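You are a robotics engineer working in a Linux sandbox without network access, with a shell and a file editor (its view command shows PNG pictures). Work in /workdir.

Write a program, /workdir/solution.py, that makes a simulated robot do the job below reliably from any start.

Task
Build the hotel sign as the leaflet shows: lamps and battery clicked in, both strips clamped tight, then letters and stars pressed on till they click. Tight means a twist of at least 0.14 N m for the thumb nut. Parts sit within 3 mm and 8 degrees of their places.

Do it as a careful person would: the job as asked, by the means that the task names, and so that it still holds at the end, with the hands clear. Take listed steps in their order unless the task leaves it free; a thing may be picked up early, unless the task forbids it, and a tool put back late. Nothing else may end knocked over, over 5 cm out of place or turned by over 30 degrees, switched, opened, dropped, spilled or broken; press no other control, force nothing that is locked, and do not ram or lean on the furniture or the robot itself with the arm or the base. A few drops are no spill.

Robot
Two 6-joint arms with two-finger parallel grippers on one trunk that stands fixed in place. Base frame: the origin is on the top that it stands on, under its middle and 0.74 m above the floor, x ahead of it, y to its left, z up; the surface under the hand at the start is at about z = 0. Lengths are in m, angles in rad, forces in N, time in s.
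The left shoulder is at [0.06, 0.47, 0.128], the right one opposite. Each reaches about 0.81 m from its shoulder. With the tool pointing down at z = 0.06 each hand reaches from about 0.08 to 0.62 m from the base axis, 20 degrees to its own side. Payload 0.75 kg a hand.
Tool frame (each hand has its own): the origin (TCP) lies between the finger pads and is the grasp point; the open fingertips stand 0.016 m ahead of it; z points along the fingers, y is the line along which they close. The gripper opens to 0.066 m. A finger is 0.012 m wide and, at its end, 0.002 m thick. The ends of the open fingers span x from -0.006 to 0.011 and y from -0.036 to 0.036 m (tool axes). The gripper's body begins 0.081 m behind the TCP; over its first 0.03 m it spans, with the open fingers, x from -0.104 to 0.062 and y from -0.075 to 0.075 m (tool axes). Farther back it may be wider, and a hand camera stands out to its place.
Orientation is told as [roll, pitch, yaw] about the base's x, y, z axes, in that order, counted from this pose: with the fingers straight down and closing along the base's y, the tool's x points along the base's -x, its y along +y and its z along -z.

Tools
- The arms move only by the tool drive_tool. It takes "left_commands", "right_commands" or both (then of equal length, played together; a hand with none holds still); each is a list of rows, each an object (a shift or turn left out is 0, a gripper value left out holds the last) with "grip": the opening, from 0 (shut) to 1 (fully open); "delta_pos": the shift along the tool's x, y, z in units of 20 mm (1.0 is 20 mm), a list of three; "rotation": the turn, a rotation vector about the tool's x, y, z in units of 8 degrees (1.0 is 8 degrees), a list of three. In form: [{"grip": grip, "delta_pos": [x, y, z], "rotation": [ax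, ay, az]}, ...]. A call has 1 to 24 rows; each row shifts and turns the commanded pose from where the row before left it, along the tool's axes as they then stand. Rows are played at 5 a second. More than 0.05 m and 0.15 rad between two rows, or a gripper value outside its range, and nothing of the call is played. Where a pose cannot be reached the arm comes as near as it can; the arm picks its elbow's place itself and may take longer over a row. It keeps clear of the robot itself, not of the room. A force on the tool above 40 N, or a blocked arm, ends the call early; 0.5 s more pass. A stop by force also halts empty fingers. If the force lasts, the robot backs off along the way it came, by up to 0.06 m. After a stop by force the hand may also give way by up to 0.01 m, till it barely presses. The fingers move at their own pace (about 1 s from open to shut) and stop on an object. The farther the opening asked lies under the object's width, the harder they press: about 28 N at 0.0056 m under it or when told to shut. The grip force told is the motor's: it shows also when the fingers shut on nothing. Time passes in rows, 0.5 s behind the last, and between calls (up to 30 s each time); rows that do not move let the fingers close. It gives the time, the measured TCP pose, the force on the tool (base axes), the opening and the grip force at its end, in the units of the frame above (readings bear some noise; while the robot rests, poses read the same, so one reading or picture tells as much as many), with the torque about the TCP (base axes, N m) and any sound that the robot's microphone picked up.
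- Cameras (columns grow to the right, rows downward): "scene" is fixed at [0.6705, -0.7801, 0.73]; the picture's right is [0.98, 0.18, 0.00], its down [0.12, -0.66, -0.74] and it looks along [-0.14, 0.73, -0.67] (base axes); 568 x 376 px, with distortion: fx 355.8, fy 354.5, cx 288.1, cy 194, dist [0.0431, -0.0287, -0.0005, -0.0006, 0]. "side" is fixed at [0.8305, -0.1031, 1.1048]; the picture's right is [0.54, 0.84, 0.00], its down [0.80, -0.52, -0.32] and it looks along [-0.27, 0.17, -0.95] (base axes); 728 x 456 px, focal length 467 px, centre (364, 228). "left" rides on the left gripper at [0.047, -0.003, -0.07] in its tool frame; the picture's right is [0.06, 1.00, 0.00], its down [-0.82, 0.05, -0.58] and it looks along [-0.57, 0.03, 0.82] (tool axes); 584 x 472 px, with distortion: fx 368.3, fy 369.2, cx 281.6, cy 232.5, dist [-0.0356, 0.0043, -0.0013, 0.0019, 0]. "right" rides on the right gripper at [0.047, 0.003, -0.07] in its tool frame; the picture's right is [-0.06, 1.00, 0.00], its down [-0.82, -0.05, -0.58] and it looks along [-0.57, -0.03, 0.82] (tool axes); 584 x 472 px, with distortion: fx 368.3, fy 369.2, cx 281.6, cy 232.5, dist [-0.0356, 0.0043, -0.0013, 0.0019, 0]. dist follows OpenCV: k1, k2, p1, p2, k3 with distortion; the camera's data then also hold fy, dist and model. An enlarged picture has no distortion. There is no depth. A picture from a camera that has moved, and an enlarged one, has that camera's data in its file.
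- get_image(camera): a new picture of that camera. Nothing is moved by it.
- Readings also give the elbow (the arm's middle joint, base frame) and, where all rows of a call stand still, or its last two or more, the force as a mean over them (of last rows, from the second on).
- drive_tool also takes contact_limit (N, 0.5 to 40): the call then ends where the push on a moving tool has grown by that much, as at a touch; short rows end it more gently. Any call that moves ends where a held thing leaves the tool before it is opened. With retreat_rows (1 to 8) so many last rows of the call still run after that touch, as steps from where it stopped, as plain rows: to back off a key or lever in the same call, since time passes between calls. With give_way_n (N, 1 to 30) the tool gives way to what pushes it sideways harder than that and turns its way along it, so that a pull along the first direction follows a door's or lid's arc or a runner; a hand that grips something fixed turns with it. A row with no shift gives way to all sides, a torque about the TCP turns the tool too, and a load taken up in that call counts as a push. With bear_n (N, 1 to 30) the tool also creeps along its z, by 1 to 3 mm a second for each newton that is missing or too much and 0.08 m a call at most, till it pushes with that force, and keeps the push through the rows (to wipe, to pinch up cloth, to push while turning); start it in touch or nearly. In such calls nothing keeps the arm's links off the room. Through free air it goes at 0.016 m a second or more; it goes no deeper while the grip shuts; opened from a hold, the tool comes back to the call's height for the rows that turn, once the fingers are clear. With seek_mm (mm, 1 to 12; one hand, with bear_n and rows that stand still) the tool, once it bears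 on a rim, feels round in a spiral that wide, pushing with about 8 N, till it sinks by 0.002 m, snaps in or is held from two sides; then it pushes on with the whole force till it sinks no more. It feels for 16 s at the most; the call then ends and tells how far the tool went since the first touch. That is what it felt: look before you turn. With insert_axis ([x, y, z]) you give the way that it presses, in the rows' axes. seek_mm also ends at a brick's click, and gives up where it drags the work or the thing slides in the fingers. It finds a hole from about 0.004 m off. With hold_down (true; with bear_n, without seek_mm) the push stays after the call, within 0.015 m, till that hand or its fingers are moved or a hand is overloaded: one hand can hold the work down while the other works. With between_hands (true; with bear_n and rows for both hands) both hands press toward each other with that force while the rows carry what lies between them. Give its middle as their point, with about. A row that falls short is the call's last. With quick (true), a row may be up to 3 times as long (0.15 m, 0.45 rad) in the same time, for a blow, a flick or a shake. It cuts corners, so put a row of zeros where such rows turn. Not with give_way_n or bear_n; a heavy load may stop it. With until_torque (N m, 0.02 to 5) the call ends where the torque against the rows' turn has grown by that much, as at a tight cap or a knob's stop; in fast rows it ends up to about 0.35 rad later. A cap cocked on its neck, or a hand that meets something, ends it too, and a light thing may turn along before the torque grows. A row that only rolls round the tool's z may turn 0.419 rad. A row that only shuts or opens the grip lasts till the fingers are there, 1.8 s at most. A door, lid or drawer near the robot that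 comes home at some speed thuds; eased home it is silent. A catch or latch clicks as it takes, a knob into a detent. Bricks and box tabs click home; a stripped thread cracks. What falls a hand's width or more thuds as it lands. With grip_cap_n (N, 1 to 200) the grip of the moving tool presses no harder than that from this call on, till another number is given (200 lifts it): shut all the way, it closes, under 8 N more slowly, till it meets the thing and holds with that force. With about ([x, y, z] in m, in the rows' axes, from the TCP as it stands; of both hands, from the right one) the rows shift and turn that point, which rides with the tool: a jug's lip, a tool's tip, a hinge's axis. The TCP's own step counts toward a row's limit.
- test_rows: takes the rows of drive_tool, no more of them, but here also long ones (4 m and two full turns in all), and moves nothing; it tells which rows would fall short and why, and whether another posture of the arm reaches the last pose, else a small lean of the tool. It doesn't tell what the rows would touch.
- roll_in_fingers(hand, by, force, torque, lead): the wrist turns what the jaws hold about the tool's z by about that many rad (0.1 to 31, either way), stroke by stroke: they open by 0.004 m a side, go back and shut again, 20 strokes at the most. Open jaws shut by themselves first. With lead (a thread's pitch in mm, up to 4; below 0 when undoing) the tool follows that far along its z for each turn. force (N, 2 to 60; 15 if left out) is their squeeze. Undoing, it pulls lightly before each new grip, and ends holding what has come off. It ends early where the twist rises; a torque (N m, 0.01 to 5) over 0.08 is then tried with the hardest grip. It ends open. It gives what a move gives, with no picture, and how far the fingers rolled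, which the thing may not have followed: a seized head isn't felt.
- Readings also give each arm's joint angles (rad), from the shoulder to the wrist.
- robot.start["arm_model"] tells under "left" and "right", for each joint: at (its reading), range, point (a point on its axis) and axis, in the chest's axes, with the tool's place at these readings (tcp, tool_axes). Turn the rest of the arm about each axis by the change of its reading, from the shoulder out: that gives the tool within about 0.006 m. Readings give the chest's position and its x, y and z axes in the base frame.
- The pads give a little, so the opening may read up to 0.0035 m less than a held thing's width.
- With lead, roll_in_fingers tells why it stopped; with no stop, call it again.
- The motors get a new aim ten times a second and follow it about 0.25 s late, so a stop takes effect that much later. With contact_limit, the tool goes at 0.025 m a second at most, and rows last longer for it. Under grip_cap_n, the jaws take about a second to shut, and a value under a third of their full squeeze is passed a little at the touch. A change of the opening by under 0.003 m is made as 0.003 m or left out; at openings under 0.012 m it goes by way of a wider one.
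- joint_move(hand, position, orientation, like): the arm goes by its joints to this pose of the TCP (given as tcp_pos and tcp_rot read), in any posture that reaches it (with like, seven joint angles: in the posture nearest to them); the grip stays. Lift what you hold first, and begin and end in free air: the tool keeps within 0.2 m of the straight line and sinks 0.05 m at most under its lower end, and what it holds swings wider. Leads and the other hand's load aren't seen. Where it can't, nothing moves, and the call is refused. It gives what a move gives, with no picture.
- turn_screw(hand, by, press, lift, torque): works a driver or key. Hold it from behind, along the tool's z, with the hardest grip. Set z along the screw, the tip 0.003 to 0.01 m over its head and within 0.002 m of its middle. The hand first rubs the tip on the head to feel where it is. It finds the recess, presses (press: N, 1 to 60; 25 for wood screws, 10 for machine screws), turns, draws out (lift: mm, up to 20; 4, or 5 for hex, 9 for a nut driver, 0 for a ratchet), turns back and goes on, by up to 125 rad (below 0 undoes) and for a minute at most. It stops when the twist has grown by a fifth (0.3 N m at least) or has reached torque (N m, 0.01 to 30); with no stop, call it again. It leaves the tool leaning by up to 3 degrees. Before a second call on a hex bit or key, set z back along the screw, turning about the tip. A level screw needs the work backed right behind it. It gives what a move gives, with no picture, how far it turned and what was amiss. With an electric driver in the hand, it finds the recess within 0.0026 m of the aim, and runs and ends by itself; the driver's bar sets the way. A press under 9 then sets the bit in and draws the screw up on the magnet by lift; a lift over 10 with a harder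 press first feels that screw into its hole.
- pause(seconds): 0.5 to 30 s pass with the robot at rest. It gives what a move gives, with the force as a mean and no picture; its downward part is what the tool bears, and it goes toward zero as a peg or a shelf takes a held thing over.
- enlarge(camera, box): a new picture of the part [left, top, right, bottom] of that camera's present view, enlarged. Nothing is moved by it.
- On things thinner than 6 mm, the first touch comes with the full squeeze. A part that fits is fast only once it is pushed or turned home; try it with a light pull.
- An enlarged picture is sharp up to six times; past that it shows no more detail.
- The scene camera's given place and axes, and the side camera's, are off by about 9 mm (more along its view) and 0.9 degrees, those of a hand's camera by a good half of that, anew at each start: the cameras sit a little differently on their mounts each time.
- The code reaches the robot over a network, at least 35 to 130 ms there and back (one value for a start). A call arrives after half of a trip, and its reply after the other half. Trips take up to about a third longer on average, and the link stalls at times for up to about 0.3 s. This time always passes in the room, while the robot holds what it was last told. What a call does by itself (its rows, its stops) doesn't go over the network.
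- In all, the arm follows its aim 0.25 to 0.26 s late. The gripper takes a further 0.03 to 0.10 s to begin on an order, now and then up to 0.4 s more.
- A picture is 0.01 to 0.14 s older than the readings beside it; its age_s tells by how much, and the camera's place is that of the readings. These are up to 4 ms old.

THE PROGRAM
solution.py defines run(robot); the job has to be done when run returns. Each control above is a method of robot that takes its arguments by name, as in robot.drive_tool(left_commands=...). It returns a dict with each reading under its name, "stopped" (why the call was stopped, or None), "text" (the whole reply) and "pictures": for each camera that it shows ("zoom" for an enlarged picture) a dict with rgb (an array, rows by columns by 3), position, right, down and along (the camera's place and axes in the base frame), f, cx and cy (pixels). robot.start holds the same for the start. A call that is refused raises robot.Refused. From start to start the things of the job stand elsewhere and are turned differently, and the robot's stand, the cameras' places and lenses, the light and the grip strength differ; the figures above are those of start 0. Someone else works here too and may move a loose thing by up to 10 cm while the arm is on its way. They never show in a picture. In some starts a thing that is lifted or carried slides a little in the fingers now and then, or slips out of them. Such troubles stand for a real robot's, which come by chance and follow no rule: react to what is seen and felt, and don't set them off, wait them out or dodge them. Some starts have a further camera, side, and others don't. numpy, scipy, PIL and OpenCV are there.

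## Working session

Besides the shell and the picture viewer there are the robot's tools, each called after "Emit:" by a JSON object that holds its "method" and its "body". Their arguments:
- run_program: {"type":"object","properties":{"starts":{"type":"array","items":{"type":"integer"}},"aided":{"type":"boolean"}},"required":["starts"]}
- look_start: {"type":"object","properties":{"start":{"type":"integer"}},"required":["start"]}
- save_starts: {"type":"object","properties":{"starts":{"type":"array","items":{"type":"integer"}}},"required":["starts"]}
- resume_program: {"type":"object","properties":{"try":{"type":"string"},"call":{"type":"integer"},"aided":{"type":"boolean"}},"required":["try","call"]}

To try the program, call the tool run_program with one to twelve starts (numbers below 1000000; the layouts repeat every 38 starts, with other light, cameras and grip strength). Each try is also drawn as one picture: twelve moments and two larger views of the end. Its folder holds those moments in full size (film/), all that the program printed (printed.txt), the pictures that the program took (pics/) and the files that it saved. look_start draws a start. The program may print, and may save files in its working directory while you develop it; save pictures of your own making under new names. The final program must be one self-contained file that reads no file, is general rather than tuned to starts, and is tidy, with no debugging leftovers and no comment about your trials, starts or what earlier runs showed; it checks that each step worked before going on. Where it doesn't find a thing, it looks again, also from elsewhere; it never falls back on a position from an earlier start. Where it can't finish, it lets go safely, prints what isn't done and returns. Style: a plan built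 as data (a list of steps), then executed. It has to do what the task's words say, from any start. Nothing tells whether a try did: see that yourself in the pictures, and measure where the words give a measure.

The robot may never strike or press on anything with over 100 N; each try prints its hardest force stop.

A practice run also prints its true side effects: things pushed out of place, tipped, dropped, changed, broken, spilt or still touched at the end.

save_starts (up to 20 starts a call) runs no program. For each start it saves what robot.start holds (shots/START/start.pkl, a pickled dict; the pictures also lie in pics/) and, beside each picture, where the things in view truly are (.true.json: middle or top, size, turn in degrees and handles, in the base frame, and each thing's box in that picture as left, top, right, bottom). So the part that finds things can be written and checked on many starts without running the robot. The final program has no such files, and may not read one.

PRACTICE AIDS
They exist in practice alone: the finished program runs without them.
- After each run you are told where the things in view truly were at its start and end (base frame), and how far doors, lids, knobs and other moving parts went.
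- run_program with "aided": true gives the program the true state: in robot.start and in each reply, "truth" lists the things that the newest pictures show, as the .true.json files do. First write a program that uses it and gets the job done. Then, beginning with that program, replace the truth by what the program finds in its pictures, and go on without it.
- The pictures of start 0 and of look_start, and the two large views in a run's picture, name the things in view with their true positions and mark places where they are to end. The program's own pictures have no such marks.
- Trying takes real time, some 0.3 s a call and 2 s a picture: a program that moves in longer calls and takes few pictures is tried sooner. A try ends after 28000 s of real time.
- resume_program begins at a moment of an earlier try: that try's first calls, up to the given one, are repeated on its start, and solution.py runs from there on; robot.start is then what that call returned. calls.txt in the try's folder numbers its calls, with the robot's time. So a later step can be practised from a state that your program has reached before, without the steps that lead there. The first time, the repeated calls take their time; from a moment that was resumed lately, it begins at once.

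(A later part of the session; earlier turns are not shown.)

```bash
cd /workdir && wc -l src/*.py exp/*.py && cat src/a_math.py src/b_shape.py
```

```text
   117 src/a_math.py
   125 src/b_shape.py
   230 src/c_view.py
   149 src/d_models.py
   289 src/e_hand.py
   228 src/f_world.py
   184 src/g_scout.py
   331 src/h_plan.py
   390 src/i_build.py
    59 src/j_run.py
    65 exp/base.py
   130 exp/dbg.py
    26 exp/e1.py
    24 exp/e10.py
     2 exp/e11.py
    13 exp/e2.py
    17 exp/e3.py
    23 exp/e4.py
    32 exp/e5.py
    23 exp/e6.py
    25 exp/e7.py
    14 exp/e8.py
    36 exp/e9.py
    71 exp/hand.py
    27 exp/lift.py
     1 exp/none.py
  2631 total
import math
from collections import namedtuple
from functools import partial

import numpy as np
import cv2
from scipy import ndimage
from scipy.spatial.transform import Rotation

cv2.setNumThreads(1)

MM = 0.001
DEG = math.pi / 180
TURN = 2 * math.pi
UP = np.array([0.0, 0.0, 1.0])
DOWN = np.diag([-1.0, 1.0, -1.0])


# ---------------------------------------------------------------- frames

def about(axis, angle):
    R, i, j = np.zeros(np.shape(angle) + (3, 3)), (axis + 1) % 3, (axis + 2) % 3
    c, s = np.cos(angle), np.sin(angle)
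    R[..., axis, axis], R[..., i, i], R[..., j, j], R[..., j, i], R[..., i, j] = 1, c, c, s, -s
    return R


rx, ry, rz = (partial(about, axis) for axis in range(3))


def rexp(v):
    return cv2.Rodrigues(np.array(v, float))[0]


def rlog(R):
    return Rotation.from_matrix(R).as_rotvec()


def stack(*parts):
    return np.stack(np.broadcast_arrays(*parts), -1)


def every(*values):
    """All combinations of these values, as one flat array for each."""
    return [a.ravel() for a in np.meshgrid(*values, indexing="ij")]


def frame(R=np.eye(3), p=(0, 0, 0)):
    T = np.zeros(np.broadcast_shapes(R.shape[:-2], np.shape(p)[:-1]) + (4, 4))
    T[..., :3, :3], T[..., :3, 3], T[..., 3, 3] = R, p, 1
    return T


def flat(x, y, z=0.0, yaw=0.0):
    return frame(rz(yaw), stack(x, y, z))


def inv(T):
    R = np.swapaxes(T[..., :3, :3], -1, -2)
    return frame(R, -(R @ T[..., :3, 3:])[..., 0])


def apply(T, P):
    if T.ndim == 2:
        return np.asarray(P, float) @ T[:3, :3].T + T[:3, 3]
    return np.asarray(P, float) @ np.swapaxes(T[..., :3, :3], -1, -2) + T[..., None, :3, 3]


def shifted(T, d):
    return frame(T[..., :3, :3], T[..., :3, 3] + d)


def nudge(d):
    return frame(rexp(d[3:]), d[:3])


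def offset(A, B):
    """Shift and turn that lead from frame A to frame B, in A's axes."""
    D = inv(A) @ B
    return np.r_[D[:3, 3], rlog(D[:3, :3])]


def norm(v):
    return float(np.linalg.norm(v))


def unit(v):
    return v / np.maximum(np.linalg.norm(v, axis=-1, keepdims=True), 1e-12)


def wrap(a, period=TURN):
    return (a + period / 2) % period - period / 2


def yaw_of(T):
    return math.atan2(T[1, 0] - T[0, 1], T[0, 0] + T[1, 1])


def tilt_of(T):
    return math.acos(np.clip(T[2, 2], -1, 1))


def spread(shift, turn):
    """Covariance of a pose from its shifts in mm and its turns in degrees."""
    return np.diag(np.r_[np.ones(3) * shift * MM, np.ones(3) * turn * DEG] ** 2)


def skew(v):
    return np.array([[0, -v[2], v[1]], [v[2], 0, -v[0]], [-v[1], v[0], 0]])


def carry(cov, T):
    """Covariance of a frame that is fixed at T in the frame whose covariance is cov."""
    Rt = T[:3, :3].T
    J = np.block([[Rt, -Rt @ skew(T[:3, 3])], [np.zeros((3, 3)), Rt]])
    return J @ cov @ J.T


# ---------------------------------------------------------------- shapes

# How the colour changes from outside an edge to inside it; ANY takes every change.
ANY = (0, 0, 0)
DARK = (-0.45, -0.45, -0.45)
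LIGHT = (0.45, 0.45, 0.45)
RED = (0.8, -0.9, 0)
PINK = (0.6, -1.2, -0.6)
WHITE = (-0.15, 0.2, 0.9)
YELLOW = (0.5, 0.4, -1.1)
ORANGE = (0.4, -0.3, -0.8)
BLUE = (-0.8, -0.2, 0.8)


def box(x0, x1, y0, y1, radius=0.0):
    corners = np.array([(x1, y0), (x1, y1), (x0, y1), (x0, y0)], float)
    if not radius:
        return corners
    inward = np.array([(-1, 1), (-1, -1), (1, -1), (1, 1)]) * radius
    angles = [np.linspace(k - 1, k, 4) * math.pi / 2 for k in range(4)]
    return np.vstack([c + i + radius * np.c_[np.cos(a), np.sin(a)]
                      for c, i, a in zip(corners, inward, angles)])


def ring(x, y, radius, n=12, inner=None, phase=math.pi / 2):
    a = phase + np.arange(n) * 2 * math.pi / n
    r = np.where(np.arange(n) % 2, inner or radius, radius)
    return np.c_[x + r * np.cos(a), y + r * np.sin(a)]


def disc(radius):
    return cv2.getStructuringElement(cv2.MORPH_ELLIPSE, (2 * radius + 1,) * 2)


class Shape:
    """The edges of a thing made of upright prisms and flat prints. It is drawn in mm,
    with outlines running counter-clockwise and holes clockwise."""

    CELL = 0.5 * MM

    def __init__(self, step=1.5):
        self.step, self.rows, self.solids = step, [], []

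    def edge(self, a, b, face, other, colour, crease=0.0, printed=False, weight=1.0, step=None):
        a, b = np.array(a, float), np.array(b, float)
        length = norm(b - a)
        n = max(1, round(length / (step or self.step)))
        for t in (np.arange(n) + 0.5) / n:
            self.rows.append(np.r_[(a + t * (b - a)) * MM, (b - a) / length, face, other, colour,
                                   crease, printed, weight])

    @staticmethod
    def sides(outline):
        for a, b in zip(outline, np.roll(outline, -1, 0)):
            yield a, b, unit(np.array([b[1] - a[1], a[0] - b[0], 0.0]))

    def mark(self, outline, z, colour, weight=1.0, step=None):
        for a, b, out in self.sides(np.array(outline, float)):
            self.edge((*a, z), (*b, z), UP, out, colour, printed=True, weight=weight, step=step)
        return self

    def prism(self, outline, z0, z1, colour, crease=0.5, foot=1.0, weight=1.0, step=None):
        outline = np.array(outline, float)
        sides = list(self.sides(outline))
        for (a, b, out), (_, c, nxt) in zip(sides, sides[1:] + sides[:1]):
            self.edge((*a, z1), (*b, z1), UP, out, colour, crease, weight=weight, step=step)
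            if foot:
                self.edge((*a, z0), (*b, z0), -UP, out, colour, weight=weight * foot, step=step)
            if np.cross(out, nxt)[2] > 0:
                sharp = 0.6 * crease * (out @ nxt < 0.5)
                self.edge((*b, z0), (*b, z1), out, nxt, colour, sharp, weight=weight, step=step)
        return self.solid(outline, z0 if self.is_hole(outline) else z1)

    @staticmethod
    def is_hole(outline):
        return cv2.contourArea(outline.astype(np.float32), oriented=True) < 0

    def solid(self, outline, z):
        self.solids.append((np.array(outline, float) * MM, z * MM))
        return self

    def add(self, other, T):
        R = T[:3, :3]
        for r in other.rows:
            self.rows.append(np.r_[apply(T, r[:3]), (r[3:12].reshape(3, 3) @ R.T).ravel(), r[12:17], r[17] / 2])
        self.solids += [(o @ R[:2, :2].T + T[:2, 3], z + T[2, 3]) for o, z in other.solids]
        return self

    def done(self):
        r = np.array(self.rows)
        self.point, self.along, self.face, self.other, self.colour = np.split(r[:, :15], 5, 1)
        self.crease, self.printed, self.weight = r[:, 15], r[:, 16] > 0, r[:, 17]
        corners = np.vstack([o for o, _ in self.solids])
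        self.low, self.high = corners.min(0), corners.max(0)
        self.top = max(z for _, z in self.solids)
        self.corner = self.low - 2 * self.CELL
        size = np.ceil((self.high - self.corner) / self.CELL).astype(int) + 3
        self.height = np.full(size[::-1], -1.0, np.float32)
        for outline, z in self.solids:
            cells = np.round((outline - self.corner) / self.CELL * 16).astype(np.int32)
            filled = cv2.fillPoly(self.height.copy(), [cells], float(z), shift=4)
            self.height = filled if self.is_hole(outline) else np.maximum(self.height, filled)
        self.height = cv2.erode(self.height, np.ones((3, 3)))
        return self

    def height_at(self, P):
        ij = np.round((P[..., :2] - self.corner) / self.CELL).astype(int)
        ij = np.clip(ij, 0, np.array(self.height.shape[::-1]) - 1)
        return self.height[ij[..., 1], ij[..., 0]]

    def seen_from(self, eye):
        """Indices, expected colour changes and weights of the edge points that an eye sees."""
        ray = unit(eye - self.point)
        a, b = (ray * self.face).sum(1), (ray * self.other).sum(1)
        outline = ((a > 0) != (b > 0)) | self.printed
        weight = self.weight * np.where(outline, 1.0, self.crease * (a > 0.03) * (b > 0.03))
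        weight[self.printed & (a < 0.1)] = 0
        index = np.flatnonzero(weight > 0)
        ray, start = ray[index], self.point[index] + 0.2 * MM * (self.face + self.other)[index]
        length = np.clip((self.top - start[:, 2]) / np.maximum(ray[:, 2], 0.2), 0, None)
        path = start[:, None] + ray[:, None] * (length[:, None] * np.linspace(0.03, 1, 24) ** 1.3)[..., None]
        index = index[(self.height_at(path) < path[..., 2] + 0.3 * MM).all(1) | (ray[:, 2] < 0)]
        return index, self.colour[index] * outline[index, None], weight[index]
```

```bash
cd /workdir && cat src/c_view.py src/d_models.py
```

```text
# ---------------------------------------------------------------- pictures

class Fit:
    """A pose found in a picture, its covariance, the share of the thing's edges that were in
    view, and the share of these that were found (support). Evidence also grows with their number."""

    def __init__(self, pose, cov, support=0.0, share=0.0, edges=0.0):
        self.pose, self.cov, self.support, self.share, self.edges = pose, cov, support, share, edges
        self.evidence = edges * (support - 0.35)


class View:
    """A picture without distortion, its camera's frame, and a mask of what may be used."""

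    def __init__(self, picture, camera=None):
        rgb = np.ascontiguousarray(picture["rgb"])
        self.f = np.array([picture["f"], picture.get("fy", picture["f"])])
        self.c = np.array([picture["cx"], picture["cy"]])
        self.size = np.array(rgb.shape[1::-1])
        self.free = np.ones(rgb.shape[:2], np.uint8)
        if np.any(picture.get("dist", 0)):
            K = np.array([[self.f[0], 0, self.c[0]], [0, self.f[1], self.c[1]], [0, 0, 1]])
            maps = cv2.initUndistortRectifyMap(K, np.array(picture["dist"], float), None, K,
                                               tuple(self.size), cv2.CV_32FC1)
            rgb = cv2.remap(rgb, *maps, cv2.INTER_CUBIC, borderMode=cv2.BORDER_REPLICATE)
            self.free = cv2.remap(self.free, *maps, cv2.INTER_NEAREST)
        self.free = cv2.erode(self.free, np.ones((5, 5)), borderValue=0)
        self.rgb = cv2.GaussianBlur(rgb.astype(np.float32), (0, 0), 0.7)
        self.camera, self.plans = self.told(picture) if camera is None else camera, {}

    @staticmethod
    def told(picture):
        u, _, v = np.linalg.svd(np.c_[picture["right"], picture["down"], picture["along"]])
        return frame(u @ v, picture["position"])

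    def pixels(self, P, T=np.eye(4)):
        C = apply(inv(self.camera) @ T, P)
        return C[..., :2] / np.maximum(C[..., 2:], 0.004) * self.f + self.c

    def on_plane(self, uv, z):
        uv = np.asarray(uv, float)
        ray = np.concatenate([(uv - self.c) / self.f, np.ones(uv.shape[:-1] + (1,))], -1) @ self.camera[:3, :3].T
        return self.camera[:3, 3] + ray * ((z - self.camera[2, 3]) / np.minimum(ray[..., 2:], -0.02))

    def sample(self, uv, image=None):
        image = self.rgb if image is None else image
        uv = np.asarray(uv, np.float32)
        out = cv2.remap(image, uv.reshape(len(uv), -1, 2), None, cv2.INTER_LINEAR, borderMode=cv2.BORDER_REPLICATE)
        return out.reshape(uv.shape[:-1] + image.shape[2:])

    def hide(self, hull):
        cv2.fillConvexPoly(self.free, np.round(hull).astype(np.int32), 0)
        cv2.polylines(self.free, [np.round(hull).astype(np.int32)], True, 0, 7)

    def usable(self, uv):
        ij = np.clip(np.round(uv).astype(int), 0, self.size - 1)
        return self.free[ij[..., 1], ij[..., 0]] > 0

    def edges(self, shape, T):
        """The edge points of a shape at pose T that show: place, pixel, inward normal,
        expected colour change, weight, and how a change of pose moves each along its normal."""
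        M = inv(self.camera) @ T
        index, colour, weight = shape.seen_from(inv(M)[:3, 3])
        C = apply(M, shape.point[index])
        uv = self.pixels(shape.point[index], T)
        keep = (C[:, 2] > 0.02) & self.usable(uv)
        index, colour, weight, C, uv = index[keep], colour[keep], weight[keep], C[keep], uv[keep]
        P = shape.point[index]
        plane = unit(np.cross(C, shape.along[index] @ M[:3, :3].T))
        outward = np.where(shape.printed[index, None], 0, shape.face[index]) + shape.other[index]
        plane *= -np.sign((plane * (outward @ M[:3, :3].T)).sum(1, keepdims=True) + 1e-12)
        normal = unit(plane[:, :2] / self.f)
        slope = normal * self.f
        pull = np.c_[slope, -(slope * C[:, :2]).sum(1) / C[:, 2]] / C[:, 2:] @ M[:3, :3]
        return P, uv, normal, colour, weight, np.c_[pull, np.cross(P, pull)]

    def response(self, uv, normal, colour, reach):
        """Strength of the expected edge at whole pixels up to reach along each normal."""
        steps = np.arange(-reach - 1, reach + 2)[None, :, None] * normal[:, None] + uv[:, None]
        aside = normal[:, None, ::-1] * [1, -1]
        profile = sum(self.sample(steps + k * aside) for k in (-1.2, 0, 1.2)) / 3
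        change = (profile[:, 2:] - profile[:, :-2]) / 2
        signed = (change * colour[:, None]).sum(2)
        strength = np.where(colour.any(1)[:, None], signed, 0.75 * np.linalg.norm(change, axis=2))
        return np.maximum(strength, 0) * self.usable(steps[:, 1:-1])

    def match(self, uv, normal, colour, reach):
        """Distance along each normal to the likeliest edge, and how clear that edge is (0 to 1)."""
        r = self.response(uv, normal, colour, math.ceil(reach) + 1)
        left, mid, right = r[:, :-2], r[:, 1:-1], r[:, 2:]
        where = np.arange(mid.shape[1]) - mid.shape[1] // 2
        where = where + np.clip(0.5 * (right - left) / np.maximum(2 * mid - left - right, 1e-6), -0.5, 0.5)
        merit = (mid >= left) * (mid >= right) * np.sqrt(mid) * np.exp(-0.9 * (where / reach) ** 2)
        best = (np.arange(len(r)), merit.argmax(1))
        return where[best], np.clip((mid[best] - 1.5) / 6, 0, 1) * (merit[best] > 0)

    def fit(self, shape, T, cov, reaches=(6, 4, 3, 2, 2), mean=None):
        """Refine the pose T of a shape by its edges; mean and cov tell what is known beforehand."""
        mean = T if mean is None else mean
        prior = np.linalg.inv(cov)
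        for reach in reaches:
            _, uv, normal, colour, weight, J = self.edges(shape, T)
            if len(uv) < 12:
                return Fit(T, cov)
            gap, clear = self.match(uv, normal, colour, reach)
            away, d = offset(mean, T), np.zeros(6)
            for width in np.geomspace(reach, max(0.3 * reach, 0.6), 4):
                w = weight * clear / (1 + ((gap - J @ d) / width) ** 2) ** 2
                info = J.T @ (J * w[:, None]) + prior
                d = np.linalg.solve(info, J.T @ (w * gap) - prior @ away)
            T = T @ nudge(d)
            found = clear * np.exp(-0.5 * ((gap - J @ d) / 1.0) ** 2)
        whole = shape.seen_from(apply(inv(T), self.camera[:3, 3]))[2].sum()
        edges = weight.sum()
        return Fit(T, np.linalg.inv(info), weight @ found / edges, edges / max(whole, 1), edges)

    def slide(self, shape, T, cov, tries=3000, keep=1):
        """The poses among many drawn from cov whose edges agree best with the picture."""
        _, uv, normal, colour, weight, J = self.edges(shape, T)
        if len(uv) < 12:
            return [T]
        pick = np.linspace(0, len(uv) - 1, min(len(uv), 400)).astype(int)
        uv, normal, colour, weight, J = uv[pick], normal[pick], colour[pick], weight[pick], J[pick]
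        root = np.linalg.cholesky(cov)
        moves = (J @ root).astype(np.float32)
        scale = float(np.median(np.linalg.norm(moves, axis=1)))
        reach = int(np.clip(3.5 * scale, 6, 70))
        table = np.minimum(self.response(uv, normal, colour, reach), 14) * weight[:, None]
        table = np.pad(table, ((0, 0), (1, 1))).astype(np.float32)
        rows, chance = np.arange(len(uv)) * table.shape[1], np.random.default_rng(1)
        pool, size = np.zeros((1, 6), np.float32), 1.2
        while True:
            blur = max(0.8, 0.22 * size * scale)
            soft = cv2.GaussianBlur(table, (2 * int(3 * blur) + 1, 1), blur) * math.sqrt(blur)
            drawn = pool[chance.integers(len(pool), size=tries)] + size * chance.standard_normal((tries, 6), np.float32)
            drawn = np.vstack([pool, drawn])
            cells = np.clip(np.rint(drawn @ moves.T).astype(np.int32) + reach + 1, 0, 2 * reach + 2)
            score = soft.ravel()[cells + rows].mean(1) - 0.01 * (drawn ** 2).sum(1)
            order, chosen = np.argsort(-score)[:300], []
            for k in order:
                if all(np.abs(moves @ (drawn[k] - c)).max() > 2 * blur + 1 for c in chosen):
                    chosen.append(drawn[k])
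                    if len(chosen) == 8:
                        break
            pool, size, tries = np.array(chosen), size * 0.4, 1500
            if blur <= 0.8:
                return [T @ nudge(root @ c) for c in pool[:keep]]

    def track(self, shape, T, cov, keep=3):
        """The best fit of a shape that is known to lie within cov of the pose T."""
        fits = [self.fit(shape, start, cov, (4, 3, 2, 2), T) for start in self.slide(shape, T, cov, keep=keep)]
        fits.append(self.fit(shape, T, cov))
        prior, most = np.linalg.inv(cov), max(1, *(fit.edges for fit in fits))

        def merit(fit):
            away = offset(T, fit.pose)
            return fit.evidence / most - 0.003 * away @ prior @ away

        if shape.high[0] > 0.1:
            best = max(fits, key=merit).pose
            fits += [self.fit(shape, best @ flat(x * MM, 0), cov, (3, 2, 2), T) for x in (-3, 3)]
        return max(fits, key=merit)


class Plan:
    """A picture as seen square onto a plane, for finding outlines that lie in or near that plane."""

    LEVELS, PAD = 5, 60

    def __init__(self, view, plane, area, cell):
        coarse = stack(*every(np.arange(area[0], area[1], 0.01), np.arange(area[2], area[3], 0.01)), 0.0)
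        seen = coarse[view.usable(view.pixels(coarse, plane))]
        self.plane, self.cell, self.maps, self.empty = plane, cell, {}, len(seen) < 20
        if not self.empty:
            self.corner = seen.min(0) - (0.01, 0.01, 0)
            xs, ys = (np.arange(self.corner[k], seen[:, k].max() + 0.01, cell) for k in (0, 1))
            uv = view.pixels(stack(xs[None], ys[:, None], 0.0), plane)
            seen = view.usable(uv)
            size = np.median(np.linalg.norm(np.diff(uv, axis=0), axis=2)[seen[1:]])
            image = view.sample(uv, cv2.GaussianBlur(view.rgb, (0, 0), 0.35 * size))
            inner = cv2.erode(seen.astype(np.float32), np.ones((3, 3)))[..., None]
            self.slopes = [cv2.Sobel(image, cv2.CV_32F, 1 - k, k, scale=0.125) * inner for k in (0, 1)]

    def strengths(self, colour):
        """How clear an edge is near each cell, for 24 directions of its inward normal."""
        if colour not in self.maps:
            self.maps[colour] = []
            if any(colour):
                gx, gy = (cv2.transform(g, np.float32([colour])) for g in self.slopes)
            else:
                xx, xy, yy = (0.56 * (self.slopes[i] * self.slopes[j]).sum(2) for i, j in ((0, 0), (0, 1), (1, 1)))
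            for angle in np.arange(24) * TURN / 24:
                c, s = math.cos(angle), math.sin(angle)
                if any(colour):
                    across, along = c * gx + s * gy, np.abs(c * gy - s * gx)
                else:
                    square = c * c * xx + 2 * c * s * xy + s * s * yy
                    across, along = np.sqrt(np.abs(square)), np.sqrt(np.abs(xx + yy - square))
                clear = np.sqrt(np.clip((across - 1.2 * along - 2) / 20, 0, 1))
                clear = cv2.convertScaleAbs(clear + cv2.dilate(clear, np.ones((3, 3))), alpha=self.LEVELS / 2)
                self.maps[colour].append(np.pad(clear, self.PAD))
        return self.maps[colour]

    def search(self, shape, height, yaws, count, points):
        """Scores and poses of the best places for a shape whose level at this height is the plane."""
        if self.empty:
            return []
        index = np.flatnonzero(shape.face[:, 2] > 0.9)
        total = np.cumsum(shape.weight[index])
        index = index[np.searchsorted(total, (np.arange(points) + 0.5) / points * total[-1])]
        size, whole = self.slopes[0].shape[:2], points * self.LEVELS
        self.maps = {colour: self.strengths(colour) for colour in set(map(tuple, shape.colour[index]))}
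        maps = [self.maps[tuple(colour)] for colour in shape.colour[index]]
        middle = np.r_[(shape.point.min(0) + shape.point.max(0))[:2] / 2, 0]
        best, turned = np.zeros(size, np.min_scalar_type(whole)), np.zeros(size, np.float32)
        for yaw in yaws:
            cells = np.rint((shape.point[index] - middle) @ rz(yaw).T / self.cell).astype(int)
            inward = -shape.other[index] @ rz(yaw).T
            sectors = np.rint(np.arctan2(inward[:, 1], inward[:, 0]) / TURN * 24).astype(int) % 24
            score = np.zeros_like(best)
            for (j, i, _), sector, strength in zip(cells.clip(-self.PAD, self.PAD) + self.PAD, sectors, maps):
                score += strength[sector][i:i + size[0], j:j + size[1]]
            turned[score > best] = yaw
            best = np.maximum(best, score)
        best = cv2.GaussianBlur(best.astype(np.float32), (3, 3), 0.4) / whole
        peaks = np.argwhere(best >= np.maximum(cv2.dilate(best, np.ones((9, 9))), 0.1))
        peaks = sorted(map(tuple, peaks), key=lambda k: -best[k])[:count]
        return [(best[i, j], self.plane @ flat(*(self.corner[:2] + np.array([j, i]) * self.cell), -height,
                                               float(turned[i, j])) @ frame(p=-middle)) for i, j in peaks]

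# ---------------------------------------------------------------- the kit (mm; z = 0 is a thing's underside)

FLOOR, BED, RIM, STRIP, BAR = 6.2, 6.9, 22, 5, 8
ROW, END = 35, 131
LAMP_PLACES = ((-76, -ROW), (0, -ROW), (76, -ROW), (-30, ROW))
BATTERY_PLACE = (62, ROW)
LETTER_X = dict(zip("HOTEL", (-92, -46, 0, 46, 92)))
STAR_X = (-60, 0, 60)
OUTLINES = {
    "H": [(-17, -20), (-7, -20), (-7, -4.5), (7, -4.5), (7, -20), (17, -20),
          (17, 20), (7, 20), (7, 4.5), (-7, 4.5), (-7, 20), (-17, 20)],
    "O": box(-17, 17, -20, 20, 6),
    "T": [(-5, -20), (5, -20), (5, 10), (17, 10), (17, 20), (-17, 20), (-17, 10), (-5, 10)],
    "E": [(-17, -20), (17, -20), (17, -11), (-7, -11), (-7, -4.5), (12, -4.5),
          (12, 4.5), (-7, 4.5), (-7, 11), (17, 11), (17, 20), (-17, 20)],
    "L": [(-17, -20), (17, -20), (17, -10), (-7, -10), (-7, 20), (-17, 20)],
}
O_HOLE = box(-7, 7, -11, 11)[::-1]
LETTERING = (
    [(-25.7, -5), (-18, -5), (-18, -3), (-23.1, -3), (-23.1, 5), (-25.7, 5)],
    [(-17.2, -5), (-9, -5), (-9, -3), (-14.7, -3), (-14.7, -0.8), (-9.5, -0.8), (-9.5, 1), (-14.7, 1),
     (-14.7, 3), (-9.1, 3), (-9.1, 5), (-17.2, 5)],
    [(-8, -5), (-3, -5), (-0.3, -3.7), (1, -1.2), (1, 1.2), (-0.3, 3.7), (-3, 5), (-8, 5)],
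    [(-5.5, 3), (-3.2, 2.9), (-1.7, 1.2), (-1.7, -1.2), (-3.2, -2.9), (-5.5, -3)],
    [(9, -5.2), (11.5, -4.3), (12.6, -1.8), (11.6, 0.9), (8, 1.8), (12, 2.8), (9.3, 5.1), (6.4, 3.8),
     (5.2, 0), (6.3, -4)],
    [(20, -5), (22.7, -5), (26.1, 5), (23.6, 5), (21.4, -2.6), (19.1, 5), (16.6, 5)],
)


def case_shape():
    s = Shape(3).prism(box(-142, 142, -61, 61), 6, RIM, DARK, crease=0.2, foot=0.5, weight=0.4)
    for side in (-1, 1):
        channel = box(-121, 121, ROW * side - 22, ROW * side + 22)
        s.prism(channel[::-1], FLOOR, RIM, DARK, crease=0.3, foot=0).mark(channel, FLOOR, LIGHT)
        for y in (ROW * side - 6, ROW * side + 6):
            s.mark(box(-118, 118, y - 1.5, y + 1.5), FLOOR, ORANGE)
    for (x, y), half in [(p, 12) for p in LAMP_PLACES] + [(BATTERY_PLACE, 19)]:
        for k in (-half, half):
            s.prism(ring(x + k, y, 2.5, 10), FLOOR, FLOOR + 6, DARK, crease=0, step=1)
    for outline in LETTERING:
        s.mark(outline, RIM, LIGHT, step=1)
    for x in (-END, END):
        s.prism(ring(x, 0, 2.9, 10), RIM, 46.5, LIGHT, step=1.5)
        for y in (-ROW, ROW):
            s.prism(ring(x, y, 2.5, 10), RIM, 35, ANY, weight=0.5, step=1.5)
    return s


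def letter_shape(letter):
    s = Shape(1.2).prism(OUTLINES[letter], 0, 14, RED)
    return s.prism(O_HOLE, 0, 14, RED) if letter == "O" else s


def lamp_shape():
    s = Shape(1.2).prism(box(-21, 21, -9, 9, 3), 0, 12, WHITE)
    for x in (-13, 0, 13):
        s.mark(ring(x, 0, 4, 16), 12.3, YELLOW)
    return s


def battery_shape():
    s = Shape(1.2).prism(box(-28, 28, -14, 14, 3), 0, 15, (-0.55, 0, 0.85))
    for row in s.rows:
        row[12:15] *= abs(row[0]) > 8.2 * MM
    for k in (-1, 1):
        s.edge((8.2 * k, -14, 15), (8.2 * k, 14, 15), UP, (-k, 0, 0), BLUE, printed=True)
    return s


def bar_shape():
    s = Shape(1.5).prism(box(-10, 10, -58, 58), 0, BAR, WHITE)
    for y in (-ROW, 0, ROW):
        s.mark(ring(0, y, 3.5, 16), BAR, DARK)
    return s


def strip_shape(colour, hole):
    s = Shape(2).prism(box(-141, 141, -25, 25), 0, STRIP, colour)
    for x in (-END, END):
        s.mark(ring(x, 0, 3.4, 16), STRIP, hole)
    return s


def letter_strip_shape():
    s = strip_shape(WHITE, DARK).mark(O_HOLE + (LETTER_X["O"], 0), STRIP, PINK, step=1.5)
    for letter, x in LETTER_X.items():
        outline = box(-17, 17, -20, 20) if letter == "O" else np.array(OUTLINES[letter])
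        s.mark(outline + (x, 0), STRIP, PINK, step=1.5)
    return s


def star_strip_shape():
    s = strip_shape(BLUE, ANY)
    for x in STAR_X:
        s.mark(ring(x, 0, 19.8, 10, 9.8), STRIP, (0.8, 0.5, -0.3), step=1.2)
    return s


def board_shape(rails=()):
    s = Shape(5).prism(box(-150, 150, -125, 125), 0, 6, (0.8, 0.1, -0.9), crease=0, foot=0.3)
    for x, y in rails:
        s.solid(box(x - 5, x + 5, -120, y), 16)
    return s


def leaflet_shape():
    """The card in its own plane: its rim and its two large pictures of the sign."""
    s, middle, scale = Shape(3).solid(box(0, 1, 0, 1), 0), np.array([101.4, 46.4]), 0.568
    s.mark(box(-210, 210, 0, 297), 0, LIGHT, step=6).mark(box(33, 168.7, 40.4, 78.8), 0, DARK)
    s.mark([(-161, 62), (-47, 41.7), (-35.5, 62.5), (-153, 82.2)], 0, DARK)
    s.edge((-174.4, 38.4, 0), (-44.5, 13.4, 0), UP, (-0.19, -0.98, 0), DARK, printed=True)
    for letter, x in LETTER_X.items():
        s.mark(middle + scale * (np.array(OUTLINES[letter]) + (x, -ROW)), 0, (0, -0.7, -0.7), weight=0.3)
    for x in STAR_X:
        s.mark(middle + scale * ring(x, ROW, 20, 10, 10), 0, ORANGE, weight=0.3)
    return s


def finger_shape(opening):
    """The edges of the two fingers in the tool's frame; the opening is in mm."""
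    s = Shape(1).solid(box(0, 1, 0, 1), -1000)
    for k in (-1, 1):
        front, back, heel, ridge = ((x, k * (opening / 2 + y), z) for x, y, z in FINGER)
        s.edge(front, back, -UP, (0, -k, 0), DARK, printed=True, step=0.7)
        s.edge(back, heel, -UP, (0, -k, 0), DARK, printed=True)
        s.edge(front, ridge, -UP, (1, 0, 0), DARK, printed=True)
    return s.done()


RAILED = ("letter strip", "star strip", "bar")
TRAY = board_shape(((-110, 120), (-25, 120), (100, 20))).done()
FINGER = ((9.2, 0, 15.5), (-1.1, 0, 15.5), (-15, 3.65, -25), (15.1, 14.1, -15))
TIP = np.array([4.0, 0, 15.5]) * MM
SHAPES = {
    "case": case_shape().done(),
    "leaflet": leaflet_shape().done(),
    "board": board_shape().done(),
    "lamp": lamp_shape().done(),
    "battery": battery_shape().done(),
    "letter strip": letter_strip_shape().done(),
    "star strip": star_strip_shape().done(),
    "bar": bar_shape().done(),
    "nut": Shape(1).prism(ring(0, 0, 10.9, 24), 0, 14, DARK).mark(ring(0, 0, 3.5, 16), 14, ANY).done(),
    "star": Shape(1.2).prism(ring(0, 0, 19, 10, 9.5), 0, 12, ANY, crease=1).done(),
    **{letter: letter_shape(letter).done() for letter in OUTLINES},
}
```

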